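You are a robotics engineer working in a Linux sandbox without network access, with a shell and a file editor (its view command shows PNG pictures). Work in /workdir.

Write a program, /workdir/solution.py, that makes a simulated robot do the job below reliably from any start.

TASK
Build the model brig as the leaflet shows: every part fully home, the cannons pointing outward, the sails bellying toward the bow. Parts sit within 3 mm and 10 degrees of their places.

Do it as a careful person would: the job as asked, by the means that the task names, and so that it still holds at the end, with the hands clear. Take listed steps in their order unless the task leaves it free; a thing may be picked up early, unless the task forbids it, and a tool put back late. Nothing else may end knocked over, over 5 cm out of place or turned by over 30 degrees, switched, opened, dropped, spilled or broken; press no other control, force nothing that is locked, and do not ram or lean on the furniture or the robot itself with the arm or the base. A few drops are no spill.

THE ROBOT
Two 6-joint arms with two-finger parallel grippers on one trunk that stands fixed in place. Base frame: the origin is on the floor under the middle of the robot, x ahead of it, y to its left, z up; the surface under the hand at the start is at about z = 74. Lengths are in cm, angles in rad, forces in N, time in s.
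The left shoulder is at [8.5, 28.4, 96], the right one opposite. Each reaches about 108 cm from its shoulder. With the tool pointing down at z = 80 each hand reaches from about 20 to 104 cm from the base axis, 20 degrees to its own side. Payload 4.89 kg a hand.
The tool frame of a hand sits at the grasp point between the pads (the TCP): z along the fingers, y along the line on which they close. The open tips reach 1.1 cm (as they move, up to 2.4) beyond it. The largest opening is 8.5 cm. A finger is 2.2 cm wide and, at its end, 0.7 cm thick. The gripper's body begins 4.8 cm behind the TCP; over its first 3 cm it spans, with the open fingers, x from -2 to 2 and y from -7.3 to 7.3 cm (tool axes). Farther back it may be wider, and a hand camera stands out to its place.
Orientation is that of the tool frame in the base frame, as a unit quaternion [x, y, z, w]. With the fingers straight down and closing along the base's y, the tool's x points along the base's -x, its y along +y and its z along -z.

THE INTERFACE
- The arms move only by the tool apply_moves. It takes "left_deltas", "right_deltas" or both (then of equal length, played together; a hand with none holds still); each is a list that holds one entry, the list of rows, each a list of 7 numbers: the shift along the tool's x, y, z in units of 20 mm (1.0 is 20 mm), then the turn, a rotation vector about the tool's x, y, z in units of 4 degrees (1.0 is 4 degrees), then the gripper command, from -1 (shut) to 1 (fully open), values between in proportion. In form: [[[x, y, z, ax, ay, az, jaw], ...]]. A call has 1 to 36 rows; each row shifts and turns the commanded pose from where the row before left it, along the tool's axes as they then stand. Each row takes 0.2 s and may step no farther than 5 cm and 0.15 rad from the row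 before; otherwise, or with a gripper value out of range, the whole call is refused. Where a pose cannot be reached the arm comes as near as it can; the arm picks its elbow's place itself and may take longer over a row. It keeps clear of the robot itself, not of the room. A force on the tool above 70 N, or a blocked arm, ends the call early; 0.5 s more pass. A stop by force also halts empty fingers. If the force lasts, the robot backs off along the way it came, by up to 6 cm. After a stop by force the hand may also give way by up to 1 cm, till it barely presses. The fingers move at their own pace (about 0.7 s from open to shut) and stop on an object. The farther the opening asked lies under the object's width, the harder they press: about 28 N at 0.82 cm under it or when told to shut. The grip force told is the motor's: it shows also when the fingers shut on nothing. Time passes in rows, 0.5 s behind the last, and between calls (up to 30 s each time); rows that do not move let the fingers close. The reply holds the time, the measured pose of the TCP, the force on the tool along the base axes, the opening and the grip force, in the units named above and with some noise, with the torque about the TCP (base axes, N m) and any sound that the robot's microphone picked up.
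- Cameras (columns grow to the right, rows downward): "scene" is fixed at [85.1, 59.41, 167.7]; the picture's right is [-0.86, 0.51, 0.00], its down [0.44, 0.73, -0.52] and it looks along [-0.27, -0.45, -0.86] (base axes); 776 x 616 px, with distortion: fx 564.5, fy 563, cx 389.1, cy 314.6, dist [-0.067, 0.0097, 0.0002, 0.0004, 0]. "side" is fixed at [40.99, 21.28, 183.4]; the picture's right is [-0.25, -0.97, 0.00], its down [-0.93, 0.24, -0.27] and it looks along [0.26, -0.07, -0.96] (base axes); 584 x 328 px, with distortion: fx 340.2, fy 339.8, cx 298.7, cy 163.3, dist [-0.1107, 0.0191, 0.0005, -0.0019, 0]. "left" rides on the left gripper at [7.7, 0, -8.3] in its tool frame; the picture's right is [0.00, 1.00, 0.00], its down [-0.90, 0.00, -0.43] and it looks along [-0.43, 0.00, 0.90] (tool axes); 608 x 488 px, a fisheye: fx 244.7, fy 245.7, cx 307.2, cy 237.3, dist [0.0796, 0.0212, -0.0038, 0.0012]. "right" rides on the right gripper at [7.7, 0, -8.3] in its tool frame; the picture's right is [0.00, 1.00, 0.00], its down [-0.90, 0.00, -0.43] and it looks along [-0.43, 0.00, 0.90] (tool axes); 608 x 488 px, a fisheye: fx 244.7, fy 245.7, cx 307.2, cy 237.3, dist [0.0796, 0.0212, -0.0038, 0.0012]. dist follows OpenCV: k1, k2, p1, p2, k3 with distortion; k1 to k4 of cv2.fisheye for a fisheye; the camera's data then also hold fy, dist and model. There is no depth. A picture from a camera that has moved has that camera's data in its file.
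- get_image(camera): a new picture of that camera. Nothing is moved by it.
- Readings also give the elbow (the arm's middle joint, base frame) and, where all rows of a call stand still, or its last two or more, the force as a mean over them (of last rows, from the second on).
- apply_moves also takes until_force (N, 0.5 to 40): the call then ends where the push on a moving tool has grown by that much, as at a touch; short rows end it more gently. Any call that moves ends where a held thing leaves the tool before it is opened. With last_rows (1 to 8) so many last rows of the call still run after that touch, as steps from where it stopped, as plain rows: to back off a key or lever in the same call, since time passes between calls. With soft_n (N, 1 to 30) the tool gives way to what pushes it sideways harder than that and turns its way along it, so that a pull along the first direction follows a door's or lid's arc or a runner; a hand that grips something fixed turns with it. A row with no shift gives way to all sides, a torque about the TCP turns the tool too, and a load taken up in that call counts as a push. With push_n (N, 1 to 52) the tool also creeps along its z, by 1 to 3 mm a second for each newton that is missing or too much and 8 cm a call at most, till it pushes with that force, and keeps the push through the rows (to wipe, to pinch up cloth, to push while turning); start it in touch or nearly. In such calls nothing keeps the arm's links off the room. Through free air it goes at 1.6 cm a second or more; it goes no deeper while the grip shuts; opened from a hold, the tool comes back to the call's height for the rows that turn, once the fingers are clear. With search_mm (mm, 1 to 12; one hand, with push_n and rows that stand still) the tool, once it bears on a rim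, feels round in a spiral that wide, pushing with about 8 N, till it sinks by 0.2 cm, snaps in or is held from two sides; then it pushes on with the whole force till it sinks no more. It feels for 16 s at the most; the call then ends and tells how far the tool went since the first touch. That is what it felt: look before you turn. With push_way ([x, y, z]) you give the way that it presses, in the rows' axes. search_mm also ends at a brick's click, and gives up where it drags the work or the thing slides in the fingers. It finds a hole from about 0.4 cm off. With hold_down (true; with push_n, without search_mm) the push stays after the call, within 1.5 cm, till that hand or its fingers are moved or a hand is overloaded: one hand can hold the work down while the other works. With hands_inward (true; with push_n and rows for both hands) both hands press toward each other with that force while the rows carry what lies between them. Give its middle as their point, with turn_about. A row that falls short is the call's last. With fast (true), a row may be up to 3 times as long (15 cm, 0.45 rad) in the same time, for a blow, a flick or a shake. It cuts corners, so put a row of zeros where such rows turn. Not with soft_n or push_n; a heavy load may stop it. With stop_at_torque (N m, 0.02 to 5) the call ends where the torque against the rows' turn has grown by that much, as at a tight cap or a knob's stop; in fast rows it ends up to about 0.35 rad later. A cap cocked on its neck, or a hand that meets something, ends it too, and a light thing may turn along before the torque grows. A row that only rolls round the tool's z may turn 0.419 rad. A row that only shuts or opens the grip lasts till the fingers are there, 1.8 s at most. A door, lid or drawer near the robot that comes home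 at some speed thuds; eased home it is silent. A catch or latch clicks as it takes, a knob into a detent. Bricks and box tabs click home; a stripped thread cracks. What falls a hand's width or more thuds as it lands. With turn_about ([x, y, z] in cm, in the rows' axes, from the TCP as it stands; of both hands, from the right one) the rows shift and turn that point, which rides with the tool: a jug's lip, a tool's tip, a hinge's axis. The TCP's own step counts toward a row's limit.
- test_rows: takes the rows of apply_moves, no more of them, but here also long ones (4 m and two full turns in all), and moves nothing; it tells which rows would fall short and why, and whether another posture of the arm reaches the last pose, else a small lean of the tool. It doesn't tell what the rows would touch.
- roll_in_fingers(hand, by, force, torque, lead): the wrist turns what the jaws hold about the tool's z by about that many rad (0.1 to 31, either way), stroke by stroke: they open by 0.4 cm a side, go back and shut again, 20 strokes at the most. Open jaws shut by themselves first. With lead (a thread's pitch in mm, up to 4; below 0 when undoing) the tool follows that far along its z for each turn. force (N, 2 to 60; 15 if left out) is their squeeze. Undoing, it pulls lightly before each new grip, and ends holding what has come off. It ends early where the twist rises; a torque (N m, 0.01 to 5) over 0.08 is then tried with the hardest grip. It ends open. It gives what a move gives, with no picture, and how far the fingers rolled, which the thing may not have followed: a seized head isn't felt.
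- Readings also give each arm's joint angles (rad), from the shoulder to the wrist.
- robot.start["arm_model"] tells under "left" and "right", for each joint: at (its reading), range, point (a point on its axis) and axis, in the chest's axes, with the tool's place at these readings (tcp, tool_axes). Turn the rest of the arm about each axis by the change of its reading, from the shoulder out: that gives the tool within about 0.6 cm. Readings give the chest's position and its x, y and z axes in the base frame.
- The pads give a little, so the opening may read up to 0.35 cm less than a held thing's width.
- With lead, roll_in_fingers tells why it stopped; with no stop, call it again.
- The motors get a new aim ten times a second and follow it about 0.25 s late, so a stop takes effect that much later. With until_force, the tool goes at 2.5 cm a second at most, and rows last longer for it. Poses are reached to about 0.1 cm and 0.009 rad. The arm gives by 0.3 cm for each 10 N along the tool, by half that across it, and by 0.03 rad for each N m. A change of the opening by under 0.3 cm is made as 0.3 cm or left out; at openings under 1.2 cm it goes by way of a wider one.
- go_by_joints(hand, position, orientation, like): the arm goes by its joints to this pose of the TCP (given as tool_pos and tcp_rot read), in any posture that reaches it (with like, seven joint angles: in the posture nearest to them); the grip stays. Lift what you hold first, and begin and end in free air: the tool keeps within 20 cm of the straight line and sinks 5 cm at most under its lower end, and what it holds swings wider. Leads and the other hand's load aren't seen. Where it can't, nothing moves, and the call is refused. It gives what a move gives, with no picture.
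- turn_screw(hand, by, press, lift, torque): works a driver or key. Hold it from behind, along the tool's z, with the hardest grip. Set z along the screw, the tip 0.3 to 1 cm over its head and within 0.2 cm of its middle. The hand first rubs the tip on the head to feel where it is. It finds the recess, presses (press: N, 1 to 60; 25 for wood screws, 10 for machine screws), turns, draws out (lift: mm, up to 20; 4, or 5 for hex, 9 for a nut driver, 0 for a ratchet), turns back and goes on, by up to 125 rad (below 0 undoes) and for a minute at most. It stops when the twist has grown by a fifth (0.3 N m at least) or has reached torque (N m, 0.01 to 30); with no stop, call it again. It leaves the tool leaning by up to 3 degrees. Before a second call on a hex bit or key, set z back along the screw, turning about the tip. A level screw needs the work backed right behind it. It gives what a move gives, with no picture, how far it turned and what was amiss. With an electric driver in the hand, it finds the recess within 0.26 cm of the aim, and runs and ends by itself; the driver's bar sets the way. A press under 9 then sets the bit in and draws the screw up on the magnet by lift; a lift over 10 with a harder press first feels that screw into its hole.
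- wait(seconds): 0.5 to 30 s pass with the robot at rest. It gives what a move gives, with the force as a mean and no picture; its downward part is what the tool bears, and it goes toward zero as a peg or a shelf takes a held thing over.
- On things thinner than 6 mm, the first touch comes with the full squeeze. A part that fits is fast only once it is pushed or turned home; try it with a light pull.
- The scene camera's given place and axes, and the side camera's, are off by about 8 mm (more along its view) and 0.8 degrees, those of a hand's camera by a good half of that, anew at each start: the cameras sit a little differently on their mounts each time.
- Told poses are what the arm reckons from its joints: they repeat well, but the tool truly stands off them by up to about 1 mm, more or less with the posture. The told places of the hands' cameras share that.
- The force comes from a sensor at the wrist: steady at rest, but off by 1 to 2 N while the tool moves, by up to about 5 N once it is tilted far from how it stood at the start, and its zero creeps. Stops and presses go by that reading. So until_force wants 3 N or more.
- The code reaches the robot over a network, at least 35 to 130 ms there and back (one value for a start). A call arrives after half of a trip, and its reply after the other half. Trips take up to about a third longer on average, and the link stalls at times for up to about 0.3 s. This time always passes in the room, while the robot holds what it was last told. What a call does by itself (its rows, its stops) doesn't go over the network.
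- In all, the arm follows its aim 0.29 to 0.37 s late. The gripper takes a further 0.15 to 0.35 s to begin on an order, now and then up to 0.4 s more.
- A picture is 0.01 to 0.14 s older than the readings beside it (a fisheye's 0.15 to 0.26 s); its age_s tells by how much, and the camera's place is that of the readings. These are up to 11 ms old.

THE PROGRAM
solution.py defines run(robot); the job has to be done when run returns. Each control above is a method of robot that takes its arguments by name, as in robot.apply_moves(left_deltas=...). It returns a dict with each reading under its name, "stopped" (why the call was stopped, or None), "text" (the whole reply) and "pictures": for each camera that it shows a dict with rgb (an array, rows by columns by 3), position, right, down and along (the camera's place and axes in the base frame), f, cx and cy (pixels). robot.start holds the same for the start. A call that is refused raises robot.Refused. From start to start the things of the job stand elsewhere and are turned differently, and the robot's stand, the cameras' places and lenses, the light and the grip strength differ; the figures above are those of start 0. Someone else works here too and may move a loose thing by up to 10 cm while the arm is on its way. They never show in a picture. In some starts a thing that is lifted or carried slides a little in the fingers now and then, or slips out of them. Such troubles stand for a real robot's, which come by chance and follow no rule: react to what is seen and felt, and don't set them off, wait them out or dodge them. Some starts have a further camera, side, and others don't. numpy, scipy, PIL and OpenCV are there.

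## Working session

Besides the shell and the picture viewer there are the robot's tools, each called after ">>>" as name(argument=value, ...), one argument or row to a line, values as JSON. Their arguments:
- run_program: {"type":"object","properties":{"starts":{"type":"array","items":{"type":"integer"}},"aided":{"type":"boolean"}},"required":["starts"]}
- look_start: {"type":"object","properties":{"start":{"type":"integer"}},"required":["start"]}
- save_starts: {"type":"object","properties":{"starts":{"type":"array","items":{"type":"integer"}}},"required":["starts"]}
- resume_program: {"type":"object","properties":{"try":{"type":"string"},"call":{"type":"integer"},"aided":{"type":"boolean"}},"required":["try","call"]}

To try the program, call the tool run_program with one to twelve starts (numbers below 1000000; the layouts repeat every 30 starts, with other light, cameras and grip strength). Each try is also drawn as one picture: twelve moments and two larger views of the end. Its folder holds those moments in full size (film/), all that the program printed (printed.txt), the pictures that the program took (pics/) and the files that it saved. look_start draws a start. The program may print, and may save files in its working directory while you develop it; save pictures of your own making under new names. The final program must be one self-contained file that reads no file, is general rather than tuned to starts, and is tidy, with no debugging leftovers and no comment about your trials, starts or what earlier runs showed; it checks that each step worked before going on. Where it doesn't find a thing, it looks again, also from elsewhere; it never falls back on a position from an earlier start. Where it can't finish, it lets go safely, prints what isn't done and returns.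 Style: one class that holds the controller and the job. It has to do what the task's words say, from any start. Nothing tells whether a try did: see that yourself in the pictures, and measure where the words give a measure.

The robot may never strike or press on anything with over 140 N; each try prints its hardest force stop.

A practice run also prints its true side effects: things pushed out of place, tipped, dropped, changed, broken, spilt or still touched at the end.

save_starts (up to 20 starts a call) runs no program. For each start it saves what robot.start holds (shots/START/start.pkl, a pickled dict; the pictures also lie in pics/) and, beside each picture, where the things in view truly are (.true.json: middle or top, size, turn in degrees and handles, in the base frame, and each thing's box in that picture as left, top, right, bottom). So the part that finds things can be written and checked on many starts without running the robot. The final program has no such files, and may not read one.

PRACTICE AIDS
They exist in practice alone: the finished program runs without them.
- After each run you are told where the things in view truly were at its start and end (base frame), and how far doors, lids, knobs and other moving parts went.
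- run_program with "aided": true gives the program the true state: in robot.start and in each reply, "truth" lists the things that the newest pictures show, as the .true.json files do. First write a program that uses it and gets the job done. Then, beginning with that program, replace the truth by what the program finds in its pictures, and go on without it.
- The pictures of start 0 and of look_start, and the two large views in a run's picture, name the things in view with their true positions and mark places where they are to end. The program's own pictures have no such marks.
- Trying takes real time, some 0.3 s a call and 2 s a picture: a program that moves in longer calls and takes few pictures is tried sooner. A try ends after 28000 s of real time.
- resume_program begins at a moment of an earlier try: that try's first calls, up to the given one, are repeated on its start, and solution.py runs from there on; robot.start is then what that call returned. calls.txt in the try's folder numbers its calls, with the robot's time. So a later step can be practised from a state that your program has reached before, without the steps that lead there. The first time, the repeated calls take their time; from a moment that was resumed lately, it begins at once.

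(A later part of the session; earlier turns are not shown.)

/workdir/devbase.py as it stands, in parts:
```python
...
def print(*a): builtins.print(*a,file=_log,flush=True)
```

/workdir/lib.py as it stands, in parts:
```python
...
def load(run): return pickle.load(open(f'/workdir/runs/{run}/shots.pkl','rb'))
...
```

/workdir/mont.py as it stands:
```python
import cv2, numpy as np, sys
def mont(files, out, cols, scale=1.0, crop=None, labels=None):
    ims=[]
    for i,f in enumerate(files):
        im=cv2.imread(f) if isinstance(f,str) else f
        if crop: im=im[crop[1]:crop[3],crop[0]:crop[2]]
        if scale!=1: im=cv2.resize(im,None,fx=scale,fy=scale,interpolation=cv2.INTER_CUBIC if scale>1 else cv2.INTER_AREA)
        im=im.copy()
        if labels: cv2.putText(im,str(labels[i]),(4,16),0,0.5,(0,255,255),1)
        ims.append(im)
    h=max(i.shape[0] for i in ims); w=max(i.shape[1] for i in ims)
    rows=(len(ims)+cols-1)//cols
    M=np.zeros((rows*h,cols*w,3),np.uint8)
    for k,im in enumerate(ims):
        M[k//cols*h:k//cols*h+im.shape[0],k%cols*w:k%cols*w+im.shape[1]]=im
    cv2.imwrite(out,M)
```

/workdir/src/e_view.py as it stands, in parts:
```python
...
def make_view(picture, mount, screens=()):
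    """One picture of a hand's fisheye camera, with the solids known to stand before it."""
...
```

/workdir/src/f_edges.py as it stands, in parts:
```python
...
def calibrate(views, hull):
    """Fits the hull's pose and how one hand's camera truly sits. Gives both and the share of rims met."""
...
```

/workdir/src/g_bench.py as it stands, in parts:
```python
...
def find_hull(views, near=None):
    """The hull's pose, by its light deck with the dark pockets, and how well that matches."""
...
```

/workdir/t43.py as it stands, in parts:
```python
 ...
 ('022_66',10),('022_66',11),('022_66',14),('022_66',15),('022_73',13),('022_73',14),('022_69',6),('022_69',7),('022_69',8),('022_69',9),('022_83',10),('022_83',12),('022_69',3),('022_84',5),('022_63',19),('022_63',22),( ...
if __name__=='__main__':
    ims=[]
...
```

>>> run_program(
  starts=[90,91,92,93,94,95,96,97,98,99],
)

```text
start 90: the program ran to its end; ended at 715 s after 362 calls; force stops 0; side effects: none; picture: runs/024_start90/film.png
truly, at the start (base frame, cm): ship cannon middle [70.0, 51.7, 76.1], turned 135.0 degrees; ship cannon middle [51.2, 6.3, 76.1], turned 43.0 degrees; ship cannon middle [57.2, 8.3, 76.1], turned -139.0 degrees; ship cannon middle [55.7, 14.4, 76.1], turned -81.0 degrees; deck house middle [55.4, -9.2, 76.7], turned 99.0 degrees; ship boat middle [58.7, 1.5, 76.0], turned 12.0 degrees; ship helm middle [48.9, 1.1, 76.8], turned 16.0 degrees; thick mast middle [76.0, -22.0, 80.9], turned -90.0 degrees; wide sail middle [73.0, 46.2, 78.9], turned -90.0 degrees; topmast middle [81.9, -14.5, 79.5], turned 167.0 degrees; narrow sail middle [57.0, 46.2, 79.1], turned -90.0 degrees; pennant middle [54.8, -16.3, 76.8], turned 10.0 degrees; thick mast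 middle [76.0, -29.0, 80.9], turned -90.0 degrees; wide sail middle [73.0, 38.7, 78.9], turned -90.0 degrees; topmast middle [48.6, -16.5, 79.5], turned 10.0 degrees; narrow sail middle [57.0, 38.7, 79.1], turned -90.0 degrees
truly, at the end (base frame, cm): ship cannon middle [73.7, 14.5, 82.9], turned 90.0 degrees; ship cannon middle [73.7, 6.0, 82.9], turned 90.0 degrees; ship cannon middle [66.3, 14.5, 82.9], turned -90.0 degrees; ship cannon middle [66.3, 6.0, 82.9], turned -90.0 degrees; deck house middle [70.0, 23.3, 83.5], turned 90.0 degrees; ship boat middle [70.0, 10.2, 82.8], turned -90.0 degrees; ship helm middle [70.0, 28.4, 83.6], turned 90.0 degrees; thick mast middle [70.0, 18.3, 86.1], turned -90.0 degrees; wide sail middle [70.1, 17.4, 88.0], turned -90.0 degrees; topmast middle [70.0, 1.4, 95.6], turned 180.0 degrees; narrow sail middle [70.1, 17.4, 96.4], turned -90.0 degrees; pennant middle [70.1, 16.8, 101.0], turned -90.0 degrees; thick mast middle [70.0, 1.5, 86.1], turned -90.0 degrees; wide sail middle [70.0, 0.6, 88.0], turned -90.0 degrees; topmast middle [70.1, 18.2, 95.6], turned 90.0 degrees; narrow sail middle [70.1, 0.6, 96.4], turned -90.0 degrees
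The brig is built.

start 91: the program ran to its end; ended at 728 s after 358 calls; force stops 0; side effects: none; picture: runs/024_start91/film.png
truly, at the start (base frame, cm): ship cannon middle [44.0, 24.7, 76.1], turned 111.0 degrees; ship cannon middle [43.8, -4.3, 76.1], turned -17.0 degrees; ship cannon middle [56.1, 13.7, 76.1], turned 97.0 degrees; ship cannon middle [55.4, 7.8, 76.1], turned -178.0 degrees; deck house middle [53.7, -3.6, 76.7], turned -61.0 degrees; ship boat middle [51.5, 6.5, 76.0], turned -84.0 degrees; ship helm middle [54.5, -10.7, 76.8], turned -110.0 degrees; thick mast middle [71.0, -22.0, 80.9], turned -90.0 degrees; wide sail middle [68.0, 46.2, 78.9], turned -90.0 degrees; topmast middle [46.7, -27.6, 79.5], turned 122.0 degrees; narrow sail middle [52.0, 46.2, 79.1], turned -90.0 degrees; pennant middle [66.9, -20.3, 76.8], turned 127.0 degrees; thick mast middle [71.0, -29.0, 80.9], turned -90.0 degrees; wide sail middle [68.0, 38.7, 78.9], turned -90.0 degrees; topmast middle [60.0, -33.7, 79.5], turned 150.0 degrees; narrow sail middle [52.0, 38.7, 79.1], turned -90.0 degrees
truly, at the end (base frame, cm): ship cannon middle [68.7, 6.0, 82.9], turned 90.0 degrees; ship cannon middle [61.3, 6.0, 82.9], turned -90.0 degrees; ship cannon middle [68.7, 14.5, 82.9], turned 90.0 degrees; ship cannon middle [61.3, 14.6, 82.9], turned -90.0 degrees; deck house middle [65.0, 23.3, 83.5], turned 90.0 degrees; ship boat middle [65.0, 10.2, 82.8], turned -90.0 degrees; ship helm middle [65.0, 28.4, 83.6], turned -90.0 degrees; thick mast middle [65.0, 18.3, 86.1], turned -90.0 degrees; wide sail middle [65.0, 17.4, 88.0], turned -90.0 degrees; topmast middle [65.1, 1.4, 95.6], turned 90.0 degrees; narrow sail middle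 [65.0, 17.4, 96.4], turned -90.0 degrees; pennant middle [65.0, 16.8, 101.0], turned -90.0 degrees; thick mast middle [65.0, 1.5, 86.1], turned -90.0 degrees; wide sail middle [65.0, 0.6, 88.0], turned -90.0 degrees; topmast middle [65.0, 18.3, 95.6], turned 180.0 degrees; narrow sail middle [65.0, 0.6, 96.4], turned -90.0 degrees
The brig is built.

start 92: the program ran to its end; ended at 701 s after 348 calls; force stops 0; side effects: none; picture: runs/024_start92/film.png
truly, at the start (base frame, cm): ship cannon middle [64.2, 36.5, 76.1], turned -153.0 degrees; ship cannon middle [49.1, 19.0, 76.1], turned 118.0 degrees; ship cannon middle [55.6, 6.4, 76.1], turned 118.0 degrees; ship cannon middle [58.2, 0.6, 76.1], turned -144.0 degrees; deck house middle [50.4, -25.1, 76.7], turned -126.0 degrees; ship boat middle [57.1, -10.8, 76.0], turned 87.0 degrees; ship helm middle [53.7, -17.0, 76.8], turned 130.0 degrees; thick mast middle [76.0, -37.0, 80.9], turned -90.0 degrees; wide sail middle [73.0, 31.2, 78.9], turned -90.0 degrees; topmast middle [81.4, -44.9, 79.5], turned 157.0 degrees; narrow sail middle [57.0, 31.2, 79.1], turned -90.0 degrees; pennant middle [53.2, -44.8, 76.8], turned -177.0 degrees; thick mast middle [76.0, -44.0, 80.9], turned -90.0 degrees; wide sail middle [73.0, 23.7, 78.9], turned -90.0 degrees; topmast middle [80.0, -31.0, 79.5], turned 75.0 degrees; narrow sail middle [57.0, 23.7, 79.1], turned -90.0 degrees
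truly, at the end (base frame, cm): ship cannon middle [66.3, -9.0, 82.9], turned -90.0 degrees; ship cannon middle [73.7, -0.5, 82.9], turned 90.0 degrees; ship cannon middle [73.7, -9.0, 82.9], turned 90.0 degrees; ship cannon middle [66.4, -0.5, 82.9], turned -90.0 degrees; deck house middle [70.0, 8.3, 83.5], turned -90.0 degrees; ship boat middle [70.0, -4.9, 83.1], turned 90.0 degrees; ship helm middle [70.1, 13.4, 83.6], turned 90.0 degrees; thick mast middle [70.0, -13.5, 86.1], turned -90.0 degrees; wide sail middle [70.0, -14.4, 88.0], turned -90.0 degrees; topmast middle [70.0, 3.2, 95.5], turned 180.0 degrees; narrow sail middle [70.0, 2.4, 96.4], turned -90.0 degrees; pennant middle [70.0, 1.8, 101.0], turned -90.0 degrees; thick mast middle [70.0, 3.3, 86.1], turned -90.0 degrees; wide sail middle [70.0, 2.4, 88.0], turned -90.0 degrees; topmast middle [70.1, -13.6, 95.6], turned 90.0 degrees; narrow sail middle [70.1, -14.5, 96.4], turned -90.0 degrees
The brig is built.

start 93: the program ran to its end; ended at 825 s after 401 calls; force stops 0; side effects: none; picture: runs/024_start93/film.png
truly, at the start (base frame, cm): ship cannon middle [57.1, 25.8, 75.3], turned 89.0 degrees; ship cannon middle [61.2, 11.1, 76.1], turned -80.0 degrees; ship cannon middle [65.7, 20.0, 76.1], turned -88.0 degrees; ship cannon middle [71.8, 13.1, 76.1], turned -2.0 degrees; deck house middle [59.3, 3.2, 76.7], turned -114.0 degrees; ship boat middle [71.4, 5.9, 76.0], turned -72.0 degrees; ship helm middle [69.7, -6.7, 76.8], turned -98.0 degrees; thick mast middle [86.0, -22.0, 80.9], turned -90.0 degrees; wide sail middle [83.0, 46.2, 78.9], turned -90.0 degrees; topmast middle [61.3, -22.6, 79.5], turned 127.0 degrees; narrow sail middle [67.0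, 46.2, 79.1], turned -90.0 degrees; pennant middle [67.4, -32.5, 76.8], turned -89.0 degrees; thick mast middle [86.0, -29.0, 80.9], turned -90.0 degrees; wide sail middle [83.0, 38.7, 78.9], turned -90.0 degrees; topmast middle [74.3, -32.9, 79.5], turned -80.0 degrees; narrow sail middle [67.0, 38.7, 79.1], turned -90.0 degrees
truly, at the end (base frame, cm): ship cannon middle [83.7, 14.5, 82.9], turned 90.0 degrees; ship cannon middle [76.3, 6.0, 82.9], turned -90.0 degrees; ship cannon middle [76.3, 14.5, 82.9], turned -90.0 degrees; ship cannon middle [83.7, 6.0, 82.9], turned 91.0 degrees; deck house middle [80.0, 23.3, 83.5], turned -90.0 degrees; ship boat middle [80.0, 10.2, 82.8], turned 90.0 degrees; ship helm middle [80.0, 28.4, 83.6], turned -90.0 degrees; thick mast middle [80.0, 18.3, 86.1], turned -90.0 degrees; wide sail middle [80.0, 17.4, 88.0], turned -90.0 degrees; topmast middle [80.0, 18.2, 95.6], turned -180.0 degrees; narrow sail middle [80.1, 17.4, 96.4], turned -90.0 degrees; pennant middle [80.1, -0.1, 101.0], turned -90.0 degrees; thick mast middle [80.0, 1.5, 86.1], turned -90.0 degrees; wide sail middle [80.0, 0.6, 88.0], turned -90.0 degrees; topmast middle [80.1, 1.4, 95.6], turned -90.0 degrees; narrow sail middle [80.1, 0.5, 96.4], turned -90.0 degrees
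The brig is built.

start 94: the program ran to its end; ended at 743 s after 378 calls; force stops 0; side effects: none; picture: runs/024_start94/film.png
truly, at the start (base frame, cm): ship cannon middle [46.9, 32.2, 75.3], turned 180.0 degrees; ship cannon middle [48.9, 11.8, 76.1], turned -102.0 degrees; ship cannon middle [55.7, 15.0, 76.1], turned -88.0 degrees; ship cannon middle [59.6, 11.6, 76.1], turned 82.0 degrees; deck house middle [51.7, -6.6, 76.7], turned 14.0 degrees; ship boat middle [55.4, 0.5, 76.0], turned -160.0 degrees; ship helm middle [57.1, -11.5, 76.8], turned -93.0 degrees; thick mast middle [76.0, -27.0, 80.9], turned -90.0 degrees; wide sail middle [73.0, 41.2, 78.9], turned -90.0 degrees; topmast middle [89.6, -27.7, 75.0], turned -93.0 degrees; narrow sail middle [57.0, 41.2, 79.1], turned -90.0 degrees; pennant middle [52.3, -36.5, 76.8], turned 108.0 degrees; thick mast middle [76.0, -34.0, 80.9], turned -90.0 degrees; wide sail middle [73.0, 33.7, 78.9], turned -90.0 degrees; topmast middle [63.7, -32.0, 79.5], turned -19.0 degrees; narrow sail middle [57.0, 33.7, 79.1], turned -90.0 degrees
truly, at the end (base frame, cm): ship cannon middle [73.7, 1.0, 82.9], turned 90.0 degrees; ship cannon middle [66.3, 1.0, 82.9], turned -90.0 degrees; ship cannon middle [66.3, 9.5, 82.9], turned -90.0 degrees; ship cannon middle [73.7, 9.5, 82.9], turned 90.0 degrees; deck house middle [70.0, 18.3, 83.5], turned -90.0 degrees; ship boat middle [70.0, 5.3, 82.8], turned 90.0 degrees; ship helm middle [70.0, 23.4, 83.6], turned -89.0 degrees; thick mast middle [70.0, 13.3, 86.1], turned -90.0 degrees; wide sail middle [70.0, -4.4, 88.0], turned -90.0 degrees; topmast middle [70.0, 13.2, 95.6], turned -180.0 degrees; narrow sail middle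 [70.0, 12.4, 96.4], turned -90.0 degrees; pennant middle [70.0, -4.9, 101.0], turned -90.0 degrees; thick mast middle [70.0, -3.5, 86.1], turned -90.0 degrees; wide sail middle [70.1, 12.4, 88.0], turned -90.0 degrees; topmast middle [70.0, -3.6, 95.5], turned 0.0 degrees; narrow sail middle [70.1, -4.4, 96.4], turned -90.0 degrees
The brig is built.

start 95: the program ran to its end; ended at 831 s after 415 calls; force stops 0; side effects: none; picture: runs/024_start95/film.png
truly, at the start (base frame, cm): ship cannon middle [41.6, 9.6, 75.3], turned -169.0 degrees; ship cannon middle [45.1, 3.3, 76.1], turned -29.0 degrees; ship cannon middle [50.7, 5.0, 76.1], turned -88.0 degrees; ship cannon middle [55.9, 1.5, 76.1], turned -6.0 degrees; deck house middle [45.7, -25.3, 76.7], turned -11.0 degrees; ship boat middle [52.0, -11.3, 76.0], turned 177.0 degrees; ship helm middle [51.4, -52.8, 74.9], turned -103.0 degrees; thick mast middle [71.0, -37.0, 80.9], turned -90.0 degrees; wide sail middle [68.0, 31.2, 78.9], turned -90.0 degrees; topmast middle [47.8, -47.3, 79.5], turned -143.0 degrees; narrow sail middle [52.0, 31.2, 79.1], turned -90.0 degrees; pennant middle [50.0, -33.9, 76.8], turned -166.0 degrees; thick mast middle [71.0, -44.0, 80.9], turned -90.0 degrees; wide sail middle [68.0, 23.7, 78.9], turned -90.0 degrees; topmast middle [59.2, -43.0, 79.5], turned -144.0 degrees; narrow sail middle [52.0, 23.7, 79.1], turned -90.0 degrees
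truly, at the end (base frame, cm): ship cannon middle [68.7, -9.0, 82.9], turned 90.0 degrees; ship cannon middle [61.3, -0.4, 82.9], turned -90.0 degrees; ship cannon middle [61.4, -8.9, 82.9], turned -90.0 degrees; ship cannon middle [68.7, -0.4, 82.9], turned 90.0 degrees; deck house middle [65.0, 8.3, 83.5], turned 90.0 degrees; ship boat middle [65.0, -4.8, 82.8], turned -90.0 degrees; ship helm middle [65.0, 13.4, 83.6], turned 90.0 degrees; thick mast middle [65.0, -13.5, 86.1], turned -90.0 degrees; wide sail middle [65.0, -14.3, 88.0], turned -90.0 degrees; topmast middle [65.1, -13.5, 95.6], turned -180.0 degrees; narrow sail middle [65.0, 2.4, 96.4], turned -90.0 degrees; pennant middle [65.1, -14.9, 101.0], turned -90.0 degrees; thick mast middle [65.0, 3.3, 86.1], turned -90.0 degrees; wide sail middle [65.0, 2.5, 88.0], turned -90.0 degrees; topmast middle [65.0, 3.3, 95.6], turned -90.0 degrees; narrow sail middle [65.1, -14.4, 96.4], turned -90.0 degrees
The brig is built.

start 96: the program ran to its end; ended at 828 s after 419 calls; force stops 0; side effects: none; picture: runs/024_start96/film.png
truly, at the start (base frame, cm): ship cannon middle [59.9, 12.1, 76.1], turned -20.0 degrees; ship cannon middle [60.4, -20.6, 76.1], turned 122.0 degrees; ship cannon middle [66.1, -5.8, 76.1], turned -132.0 degrees; ship cannon middle [60.7, -0.6, 76.1], turned -81.0 degrees; deck house middle [53.8, -19.8, 76.7], turned 116.0 degrees; ship boat middle [65.9, 4.2, 76.0], turned -75.0 degrees; ship helm middle [65.7, -21.3, 76.8], turned 126.0 degrees; thick mast middle [81.0, -37.0, 80.9], turned -90.0 degrees; wide sail middle [78.0, 31.2, 78.9], turned -90.0 degrees; topmast middle [69.0, -42.1, 79.5], turned -137.0 degrees; narrow sail middle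 [62.0, 31.2, 79.1], turned -90.0 degrees; pennant middle [77.1, -33.6, 76.8], turned -85.0 degrees; thick mast middle [81.0, -44.0, 80.9], turned -90.0 degrees; wide sail middle [78.0, 23.7, 78.9], turned -90.0 degrees; topmast middle [86.1, -44.6, 79.5], turned 3.0 degrees; narrow sail middle [62.0, 23.7, 79.1], turned -90.0 degrees
truly, at the end (base frame, cm): ship cannon middle [71.3, -0.5, 82.9], turned -90.0 degrees; ship cannon middle [78.7, -9.0, 82.9], turned 90.0 degrees; ship cannon middle [78.7, -0.5, 82.9], turned 90.0 degrees; ship cannon middle [71.3, -9.0, 82.9], turned -90.0 degrees; deck house middle [75.0, 8.3, 83.5], turned 90.0 degrees; ship boat middle [75.0, -4.7, 82.8], turned -90.0 degrees; ship helm middle [75.0, 13.4, 83.6], turned 90.0 degrees; thick mast middle [75.0, -13.5, 86.1], turned -90.0 degrees; wide sail middle [75.0, 2.4, 88.0], turned -90.0 degrees; topmast middle [75.1, -13.5, 95.6], turned -90.0 degrees; narrow sail middle [75.1, 2.3, 96.4], turned -90.0 degrees; pennant middle [75.0, 1.8, 101.0], turned -90.0 degrees; thick mast middle [75.0, 3.3, 86.1], turned -90.0 degrees; wide sail middle [75.0, -14.4, 88.0], turned -90.0 degrees; topmast middle [75.0, 3.2, 95.6], turned 0.0 degrees; narrow sail middle [75.1, -14.4, 96.4], turned -90.0 degrees
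The brig is built.

start 97: the program ran to its end; ended at 819 s after 395 calls; force stops 0; side effects: none; picture: runs/024_start97/film.png
truly, at the start (base frame, cm): ship cannon middle [48.7, 27.9, 76.1], turned 39.0 degrees; ship cannon middle [51.9, 16.7, 76.1], turned -88.0 degrees; ship cannon middle [55.3, 2.0, 76.1], turned -29.0 degrees; ship cannon middle [61.2, 14.7, 76.1], turned -180.0 degrees; deck house middle [52.6, -9.6, 76.7], turned -140.0 degrees; ship boat middle [61.6, 2.6, 76.0], turned -96.0 degrees; ship helm middle [51.4, -3.4, 76.8], turned 91.0 degrees; thick mast middle [76.0, -27.0, 80.9], turned -90.0 degrees; wide sail middle [73.0, 41.2, 78.9], turned -90.0 degrees; topmast middle [49.5, -28.9, 79.5], turned -18.0 degrees; narrow sail middle [57.0, 41.2, 79.1], turned -90.0 degrees; pennant middle [71.0, -38.4, 76.8], turned 8.0 degrees; thick mast middle [76.0, -34.0, 80.9], turned -90.0 degrees; wide sail middle [73.0, 33.7, 78.9], turned -90.0 degrees; topmast middle [54.9, -35.7, 79.5], turned -4.0 degrees; narrow sail middle [57.0, 33.7, 79.1], turned -90.0 degrees
truly, at the end (base frame, cm): ship cannon middle [73.7, 9.5, 82.9], turned 90.0 degrees; ship cannon middle [66.3, 1.0, 82.9], turned -90.0 degrees; ship cannon middle [66.3, 9.5, 82.9], turned -90.0 degrees; ship cannon middle [73.7, 1.0, 82.9], turned 90.0 degrees; deck house middle [70.0, 18.2, 83.5], turned 90.0 degrees; ship boat middle [70.0, 5.2, 82.8], turned 90.0 degrees; ship helm middle [70.0, 23.4, 83.6], turned 90.0 degrees; thick mast middle [70.0, 13.3, 86.1], turned -90.0 degrees; wide sail middle [70.0, 12.4, 88.0], turned -90.0 degrees; topmast middle [70.0, -3.6, 95.6], turned 0.0 degrees; narrow sail middle [70.1, 12.3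, 96.4], turned -90.0 degrees; pennant middle [70.1, 11.8, 101.0], turned -90.0 degrees; thick mast middle [70.0, -3.5, 86.1], turned -90.0 degrees; wide sail middle [70.0, -4.4, 88.0], turned -90.0 degrees; topmast middle [70.0, 13.2, 95.6], turned 0.0 degrees; narrow sail middle [70.0, -4.4, 96.4], turned -90.0 degrees
The brig is built.

start 98: the program ran to its end; ended at 1018 s after 455 calls; force stops 0; side effects: none; picture: runs/024_start98/film.png
truly, at the start (base frame, cm): ship cannon middle [50.3, 31.8, 76.1], turned -113.0 degrees; ship cannon middle [49.9, 21.2, 76.1], turned -71.0 degrees; ship cannon middle [59.9, 20.6, 76.1], turned -57.0 degrees; ship cannon middle [55.7, 14.4, 76.1], turned -81.0 degrees; deck house middle [54.6, -1.9, 76.7], turned 42.0 degrees; ship boat middle [56.4, 10.2, 76.0], turned -166.0 degrees; ship helm middle [52.2, -13.5, 76.8], turned -118.0 degrees; thick mast middle [76.0, -22.0, 80.9], turned -90.0 degrees; wide sail middle [73.0, 46.2, 78.9], turned -90.0 degrees; topmast middle [58.9, -30.9, 79.5], turned 110.0 degrees; narrow sail middle [57.0, 46.2, 79.1], turned -90.0 degrees; pennant middle [62.9, -20.5, 76.8], turned 127.0 degrees; thick mast middle [76.0, -29.0, 80.9], turned -90.0 degrees; wide sail middle [73.0, 38.7, 78.9], turned -90.0 degrees; topmast middle [52.6, -24.2, 79.5], turned -153.0 degrees; narrow sail middle [57.0, 38.7, 79.1], turned -90.0 degrees
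truly, at the end (base frame, cm): ship cannon middle [66.2, 1.8, 83.1], turned -88.0 degrees; ship cannon middle [66.4, 10.7, 82.9], turned -90.0 degrees; ship cannon middle [73.9, 1.0, 83.1], turned 107.0 degrees; ship cannon middle [73.8, 10.7, 82.9], turned 90.0 degrees; deck house middle [70.1, 19.5, 83.5], turned -90.0 degrees; ship boat middle [70.1, 6.5, 82.8], turned 90.0 degrees; ship helm middle [70.1, 24.6, 83.6], turned -90.0 degrees; thick mast middle [70.1, 14.5, 86.1], turned -90.0 degrees; wide sail middle [70.1, 13.6, 88.0], turned -90.0 degrees; topmast middle [70.1, 14.5, 95.5], turned -180.0 degrees; narrow sail middle [70.1, 13.6, 96.4], turned -90.0 degrees; pennant middle [70.1, 13.1, 101.0], turned -90.0 degrees; thick mast middle [70.0, -2.3, 86.1], turned 0.0 degrees; wide sail middle [70.0, -3.2, 88.0], turned -90.0 degrees; topmast middle [70.0, -2.4, 95.6], turned -180.0 degrees; narrow sail middle [70.1, -3.2, 96.4], turned -90.0 degrees
The brig is built.

start 99: the program ran to its end; ended at 920 s after 446 calls; force stops 0; side effects: none; picture: runs/024_start99/film.png
truly, at the start (base frame, cm): ship cannon middle [57.6, 22.0, 76.1], turned -72.0 degrees; ship cannon middle [67.9, -12.3, 76.1], turned -23.0 degrees; ship cannon middle [72.3, 9.3, 76.1], turned -173.0 degrees; ship cannon middle [71.1, 3.0, 76.1], turned 36.0 degrees; deck house middle [58.6, -9.9, 76.7], turned 82.0 degrees; ship boat middle [66.5, -3.5, 76.0], turned -84.0 degrees; ship helm middle [67.8, 13.0, 76.8], turned -2.0 degrees; thick mast middle [86.0, -32.0, 80.9], turned -90.0 degrees; wide sail middle [83.0, 36.2, 78.9], turned -90.0 degrees; topmast middle [89.0, -43.9, 79.5], turned -25.0 degrees; narrow sail middle [67.0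, 36.2, 79.1], turned -90.0 degrees; pennant middle [73.5, -43.2, 76.8], turned -171.0 degrees; thick mast middle [86.0, -39.0, 80.9], turned -90.0 degrees; wide sail middle [83.0, 28.7, 78.9], turned -90.0 degrees; topmast middle [90.5, -34.0, 79.5], turned -179.0 degrees; narrow sail middle [67.0, 28.7, 79.1], turned -90.0 degrees
truly, at the end (base frame, cm): ship cannon middle [76.3, 4.5, 82.9], turned -90.0 degrees; ship cannon middle [76.3, -4.0, 82.9], turned -90.0 degrees; ship cannon middle [83.7, -4.0, 82.9], turned 90.0 degrees; ship cannon middle [83.7, 4.5, 82.9], turned 90.0 degrees; deck house middle [80.0, 13.3, 83.5], turned 90.0 degrees; ship boat middle [80.0, 0.3, 82.8], turned -90.0 degrees; ship helm middle [80.0, 18.4, 83.6], turned 90.0 degrees; thick mast middle [80.0, 8.3, 86.1], turned -90.0 degrees; wide sail middle [80.0, 7.4, 88.0], turned -91.0 degrees; topmast middle [80.0, -8.5, 95.6], turned 0.0 degrees; narrow sail middle [80.1, 7.4, 96.4], turned -90.0 degrees; pennant middle [80.1, -10.0, 101.0], turned -90.0 degrees; thick mast middle [80.0, -8.5, 86.1], turned -90.0 degrees; wide sail middle [80.0, -9.3, 88.0], turned -90.0 degrees; topmast middle [80.0, 8.3, 95.6], turned 180.0 degrees; narrow sail middle [80.1, -9.4, 96.4], turned -90.0 degrees
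The brig is built.
```

View /workdir/runs/024_start98/film.png

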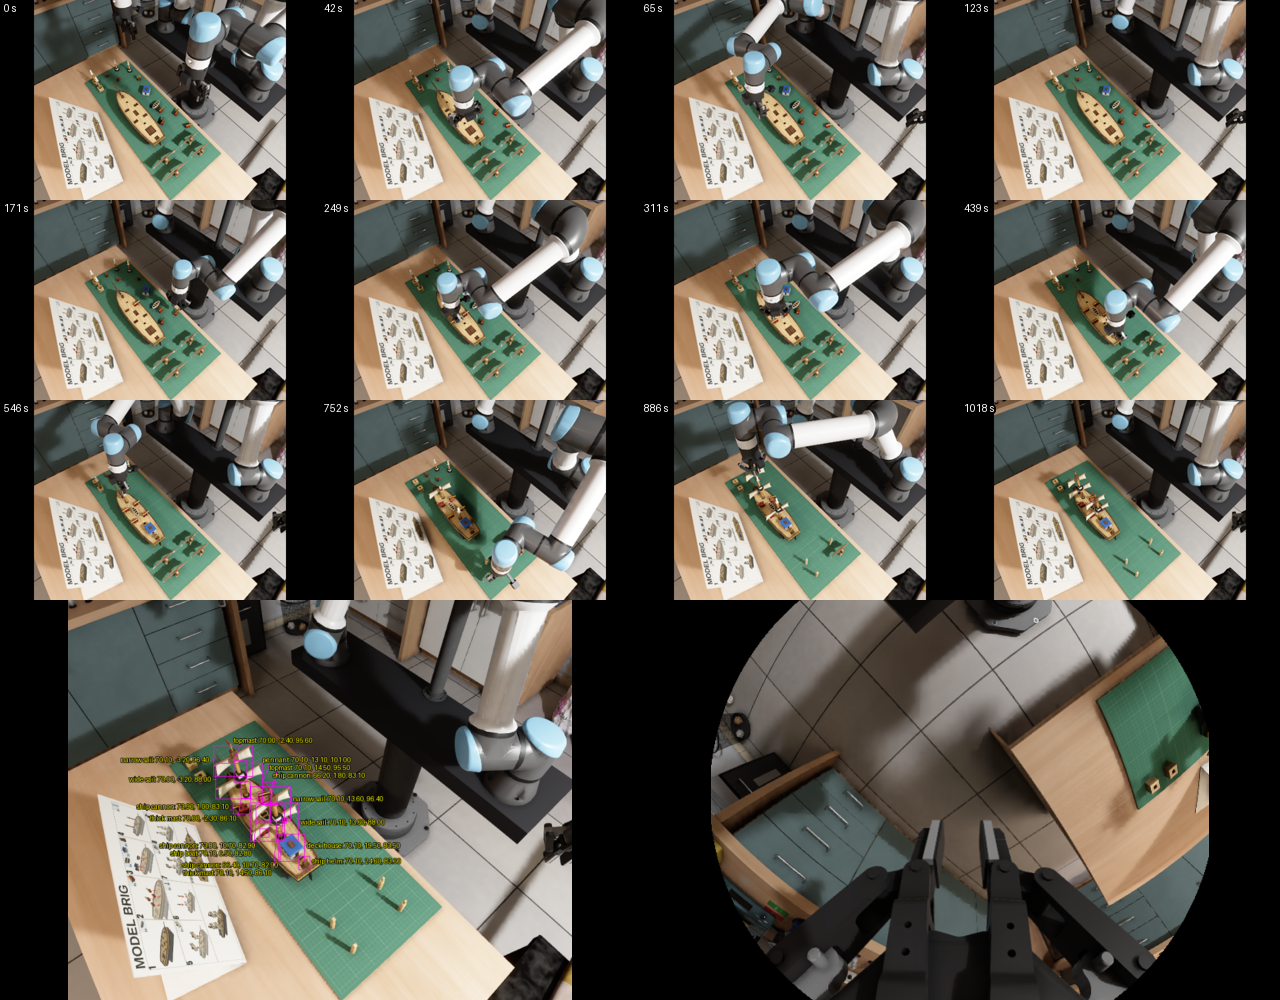

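```bash
cd /workdir; ls runs/024_start98/pics | grep png | tr '\n' ' '; echo; ls runs/024_start98/film; python3 - <<'EOF'
import re
for r in ('98','92'):
    L=[l.split() for l in open(f'runs/024_start{r}/calls.txt')]
    print(r,' '.join((f"\n {l[0]}:IMG@{l[1]}" if 'image' in l[3] else l[1].split('.')[0]) for l in L[40:190] if len(l)>3))
EOF
cat runs/024_start98/pics/$(ls runs/024_start98/pics | grep json | sed -n 30p)
```

```text
000_left.png 000_right.png 000_scene.png 000_side.png 003_right.png 006_right.png 008_right.png 011_right.png 013_right.png 016_right.png 018_right.png 022_left.png 025_left.png 027_left.png 030_left.png 032_left.png 035_left.png 037_left.png 039_left.png 042_left.png 044_left.png 049_right.png 051_right.png 053_right.png 056_right.png 058_right.png 061_right.png 063_right.png 066_right.png 068_right.png 071_right.png 073_right.png 076_right.png 078_right.png 080_right.png 084_left.png 091_left.png 101_left.png 104_left.png 110_left.png 122_left.png 125_left.png 131_left.png 144_left.png 157_left.png 168_left.png 181_left.png 183_left.png 186_left.png 189_left.png 191_left.png 193_left.png 195_left.png 202_left.png 213_left.png 215_left.png 221_left.png 228_left.png 231_left.png 236_left.png 244_left.png 246_left.png 251_left.png 260_left.png 263_right.png 269_right.png 276_right.png 285_right.png 294_right.png 304_right.png 316_right.png 318_right.png 321_right.png 323_right.png 328_right.png 330_right.png 332_right.png 335_right.png 345_right.png 348_right.png 353_right.png 363_right.png 367_left.png 372_left.png 381_left.png 383_left.png 389_left.png 398_left.png 401_right.png 407_right.png 415_right.png 418_left.png 423_left.png 435_left.png 437_left.png 443_left.png 452_left.png 454_left.png 459_left.png 467_left.png 471_right.png 476_right.png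 484_right.png 486_right.png 492_right.png 499_right.png 501_right.png 503_right.png 505_right.png 
00_0s.png
01_42s.png
02_65s.png
03_123s.png
04_171s.png
05_249s.png
06_311s.png
07_439s.png
08_546s.png
09_752s.png
10_886s.png
11_1018s.png
98 
 41:IMG@67.5 69 
 43:IMG@69.7 71 
 45:IMG@71.8 73 
 47:IMG@74.0 87 
 49:IMG@87.3 90 
 51:IMG@90.1 92 
 53:IMG@92.9 97 
 55:IMG@97.6 100 
 57:IMG@100.6 103 
 59:IMG@103.3 111 
 61:IMG@111.2 113 
 63:IMG@114.0 116 
 65:IMG@116.7 123 126 
 68:IMG@126.8 130 132 133 138 
 73:IMG@138.4 140 141 144 161 163 164 165 167 
 82:IMG@167.7 170 
 84:IMG@170.9 174 175 177 181 
 89:IMG@181.7 183 185 187 194 195 196 197 198 200 202 
 100:IMG@202.3 209 
 102:IMG@209.4 213 214 216 223 
 107:IMG@223.6 225 227 229 230 233 235 236 237 238 240 241 
 119:IMG@241.6 243 245 247 248 253 254 255 256 258 259 261 
 131:IMG@261.2 263 265 268 269 270 272 273 274 276 
 141:IMG@276.4 279 281 282 286 288 289 290 291 292 294 
 152:IMG@294.6 301 
 154:IMG@301.5 303 308 
 157:IMG@308.9 311 
 159:IMG@311.2 315 
 161:IMG@315.4 317 
 163:IMG@317.6 327 
 165:IMG@327.3 330 332 333 341 343 
 171:IMG@343.0 344 346 348 350 353 354 355 357 358 
 181:IMG@359.0 366 
 183:IMG@366.5 369 371 373 378 
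 188:IMG@378.7 380 383
92 
 41:IMG@68.5 70 
 43:IMG@70.8 72 
 45:IMG@72.8 74 
 47:IMG@75.0 89 
 49:IMG@89.3 91 
 51:IMG@92.0 94 
 53:IMG@94.8 102 
 55:IMG@102.0 105 107 109 113 
 60:IMG@113.4 115 117 120 121 122 123 125 
 68:IMG@125.4 130 134 
 71:IMG@134.4 138 139 141 145 
 76:IMG@145.7 147 149 151 154 155 156 157 159 
 85:IMG@159.7 162 
 87:IMG@162.6 166 167 169 173 
 92:IMG@173.7 175 177 178 182 183 184 185 187 
 101:IMG@187.5 190 
 103:IMG@191.0 194 196 198 203 
 108:IMG@203.9 205 207 210 211 212 214 215 
 116:IMG@215.9 220 225 
 119:IMG@225.2 228 230 232 235 
 124:IMG@235.9 237 239 242 251 252 253 254 256 
 133:IMG@256.6 261 
 135:IMG@261.8 264 
 137:IMG@264.6 267 
 139:IMG@267.3 270 
 141:IMG@270.1 274 275 277 282 
 146:IMG@282.9 284 286 288 291 292 293 295 297 
 155:IMG@297.3 302 307 
 158:IMG@307.8 311 312 314 319 
 163:IMG@319.4 321 323 324 327 328 330 331 333 
 172:IMG@333.1 337 340 
 175:IMG@340.8 344 346 347 352 
 180:IMG@352.2 354 355 357 361 362 363 364 366 
 189:IMG@366.9 370
{"position": [47.92, 36.07, 90.3], "right": [0.8184, 0.5747, 0.0031], "down": [0.3941, -0.5651, 0.7249], "along": [0.4183, -0.592, -0.6888], "f": 244.7, "cx": 307.2, "cy": 237.3, "fy": 245.7, "dist": [0.0796, 0.0212, -0.0038, 0.0012], "model": "fisheye", "age_s": 0.2}
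```

```bash
cd /workdir && cat > fin.py <<'EOF'
from lib import *
import os
def pics(run):
    F=sorted(f for f in glob.glob(f'/workdir/runs/{run}/pics/*.png') if '/000_' not in f)
    C=[l.split() for l in open(f'/workdir/runs/{run}/calls.txt') if 'image' in l]
    out=[]
    for f,c in zip(F,C):
        p=json.load(open(f[:-4]+'.json')); p['file']=f; p['call']=int(c[0]); p['t']=float(c[1]); p['cam']=f.split('_')[-1][:-4]; out.append(p)
    return out
def view(p,mount=np.eye(4)):
    q=dict(p); q['rgb']=np.ascontiguousarray(cv2.imread(p['file'])[...,::-1]); return make_view(q,mount)
def sheet(ims,n=4,f='o.png'):
    ims=ims+[np.zeros_like(ims[0])]*(-len(ims)%n); cv2.imwrite(f,np.vstack([np.hstack(ims[i:i+n]) for i in range(0,len(ims),n)]))
def mounts(P):
    place,_=find_hull([view(p) for p in P[:2]]); M={}
    for h,a in (('right',2),('left',7)):
        V=[view(p) for p in P[a:a+5]]; hull,M[h],s=calibrate(V,find_hull(V,place)[0])
    return M,hull
if __name__=='__main__':
    P=pics(sys.argv[1]); ims=[]
    for i,p in enumerate(P):
        if int(sys.argv[2])<=p['call']<=int(sys.argv[3]):
            im=cv2.resize(cv2.imread(p['file'])[60:400,137:477],(320,320)); cv2.putText(im,f"{i} c{p['call']} {np.round(p['position']).astype(int)}",(3,14),0,0.5,(0,255,255),1); ims.append(im)
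    sheet(ims,5)
EOF
python3 fin.py 024_start98 66 183
```

```text
(no output)
```

View /workdir/o.png

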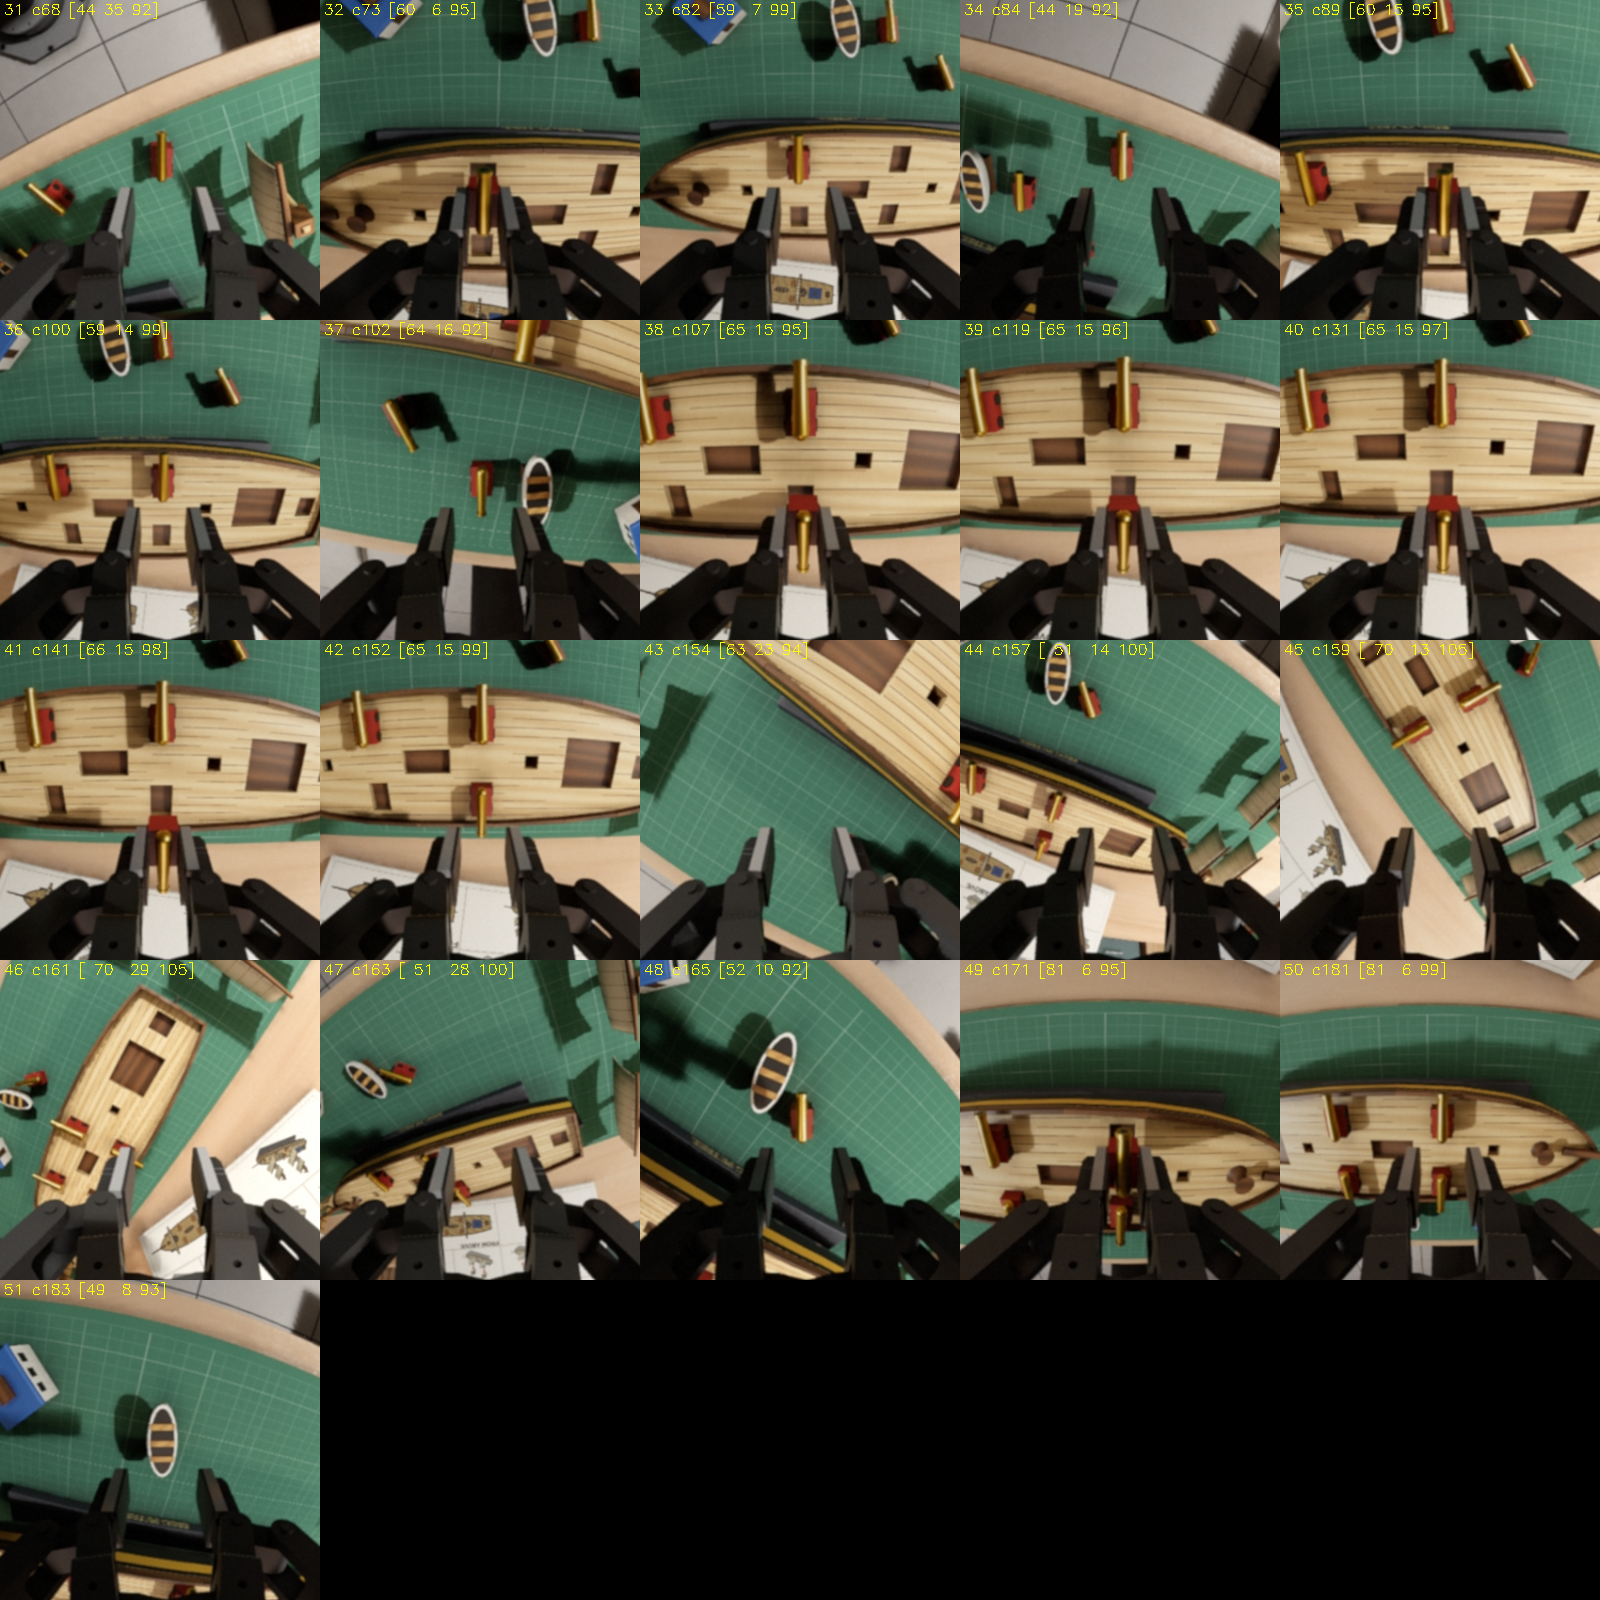

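```bash
cd /workdir && python3 fin.py 024_start98 184 325; python3 - <<'EOF'
L=[l.split() for l in open(f'/workdir/runs/024_start98/calls.txt')]
print(' '.join((f"\n {l[0]}:IMG@{l[1]}" if 'image' in l[3] else l[1]) for l in L[182:330] if len(l)>3))
EOF
```

```text
 183:IMG@366.5 369.9 371.5 373.2 378.6 
 188:IMG@378.7 380.6 383.5 384.7 385.8 387.1 388.9 
 195:IMG@388.9 394.1 
 197:IMG@394.2 398.0 400.2 401.9 408.1 
 202:IMG@408.2 410.2 413.2 414.4 415.5 416.8 418.6 
 209:IMG@418.6 422.4 
 211:IMG@422.5 426.1 427.7 429.4 435.0 
 216:IMG@435.1 437.0 438.7 441.7 442.8 444.0 445.8 447.5 
 224:IMG@447.6 451.3 454.8 
 227:IMG@454.9 458.6 460.2 462.1 467.1 
 232:IMG@467.2 469.1 471.1 488.5 490.4 491.8 
 238:IMG@491.9 494.2 496.0 497.7 499.7 517.0 518.8 520.1 
 246:IMG@520.2 523.0 524.7 526.5 528.5 545.9 547.8 549.4 
 254:IMG@549.4 552.9 554.6 556.3 558.3 575.6 577.4 578.3 583.1 
 263:IMG@583.1 584.9 589.1 590.3 591.4 592.5 593.7 594.6 595.8 597.1 599.1 602.0 
 275:IMG@602.0 604.7 
 277:IMG@604.8 607.5 
 279:IMG@607.5 618.3 
 281:IMG@618.4 622.4 623.9 625.9 631.0 
 286:IMG@631.1 633.9 
 288:IMG@634.0 637.1 
 290:IMG@637.2 639.7 
 292:IMG@639.8 642.2 643.9 645.6 647.4 666.0 667.1 668.2 670.0 672.0 
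 302:IMG@672.0 675.3 
 304:IMG@675.4 679.0 680.5 682.4 688.2 
 309:IMG@688.3 690.3 691.9 695.7 696.8 697.9 699.1 700.2 701.5 703.5 
 319:IMG@703.5 708.7 713.2 
 322:IMG@713.3 717.1 718.7 721.0 726.9 
 327:IMG@726.9 729.1 730.8 732.6
```

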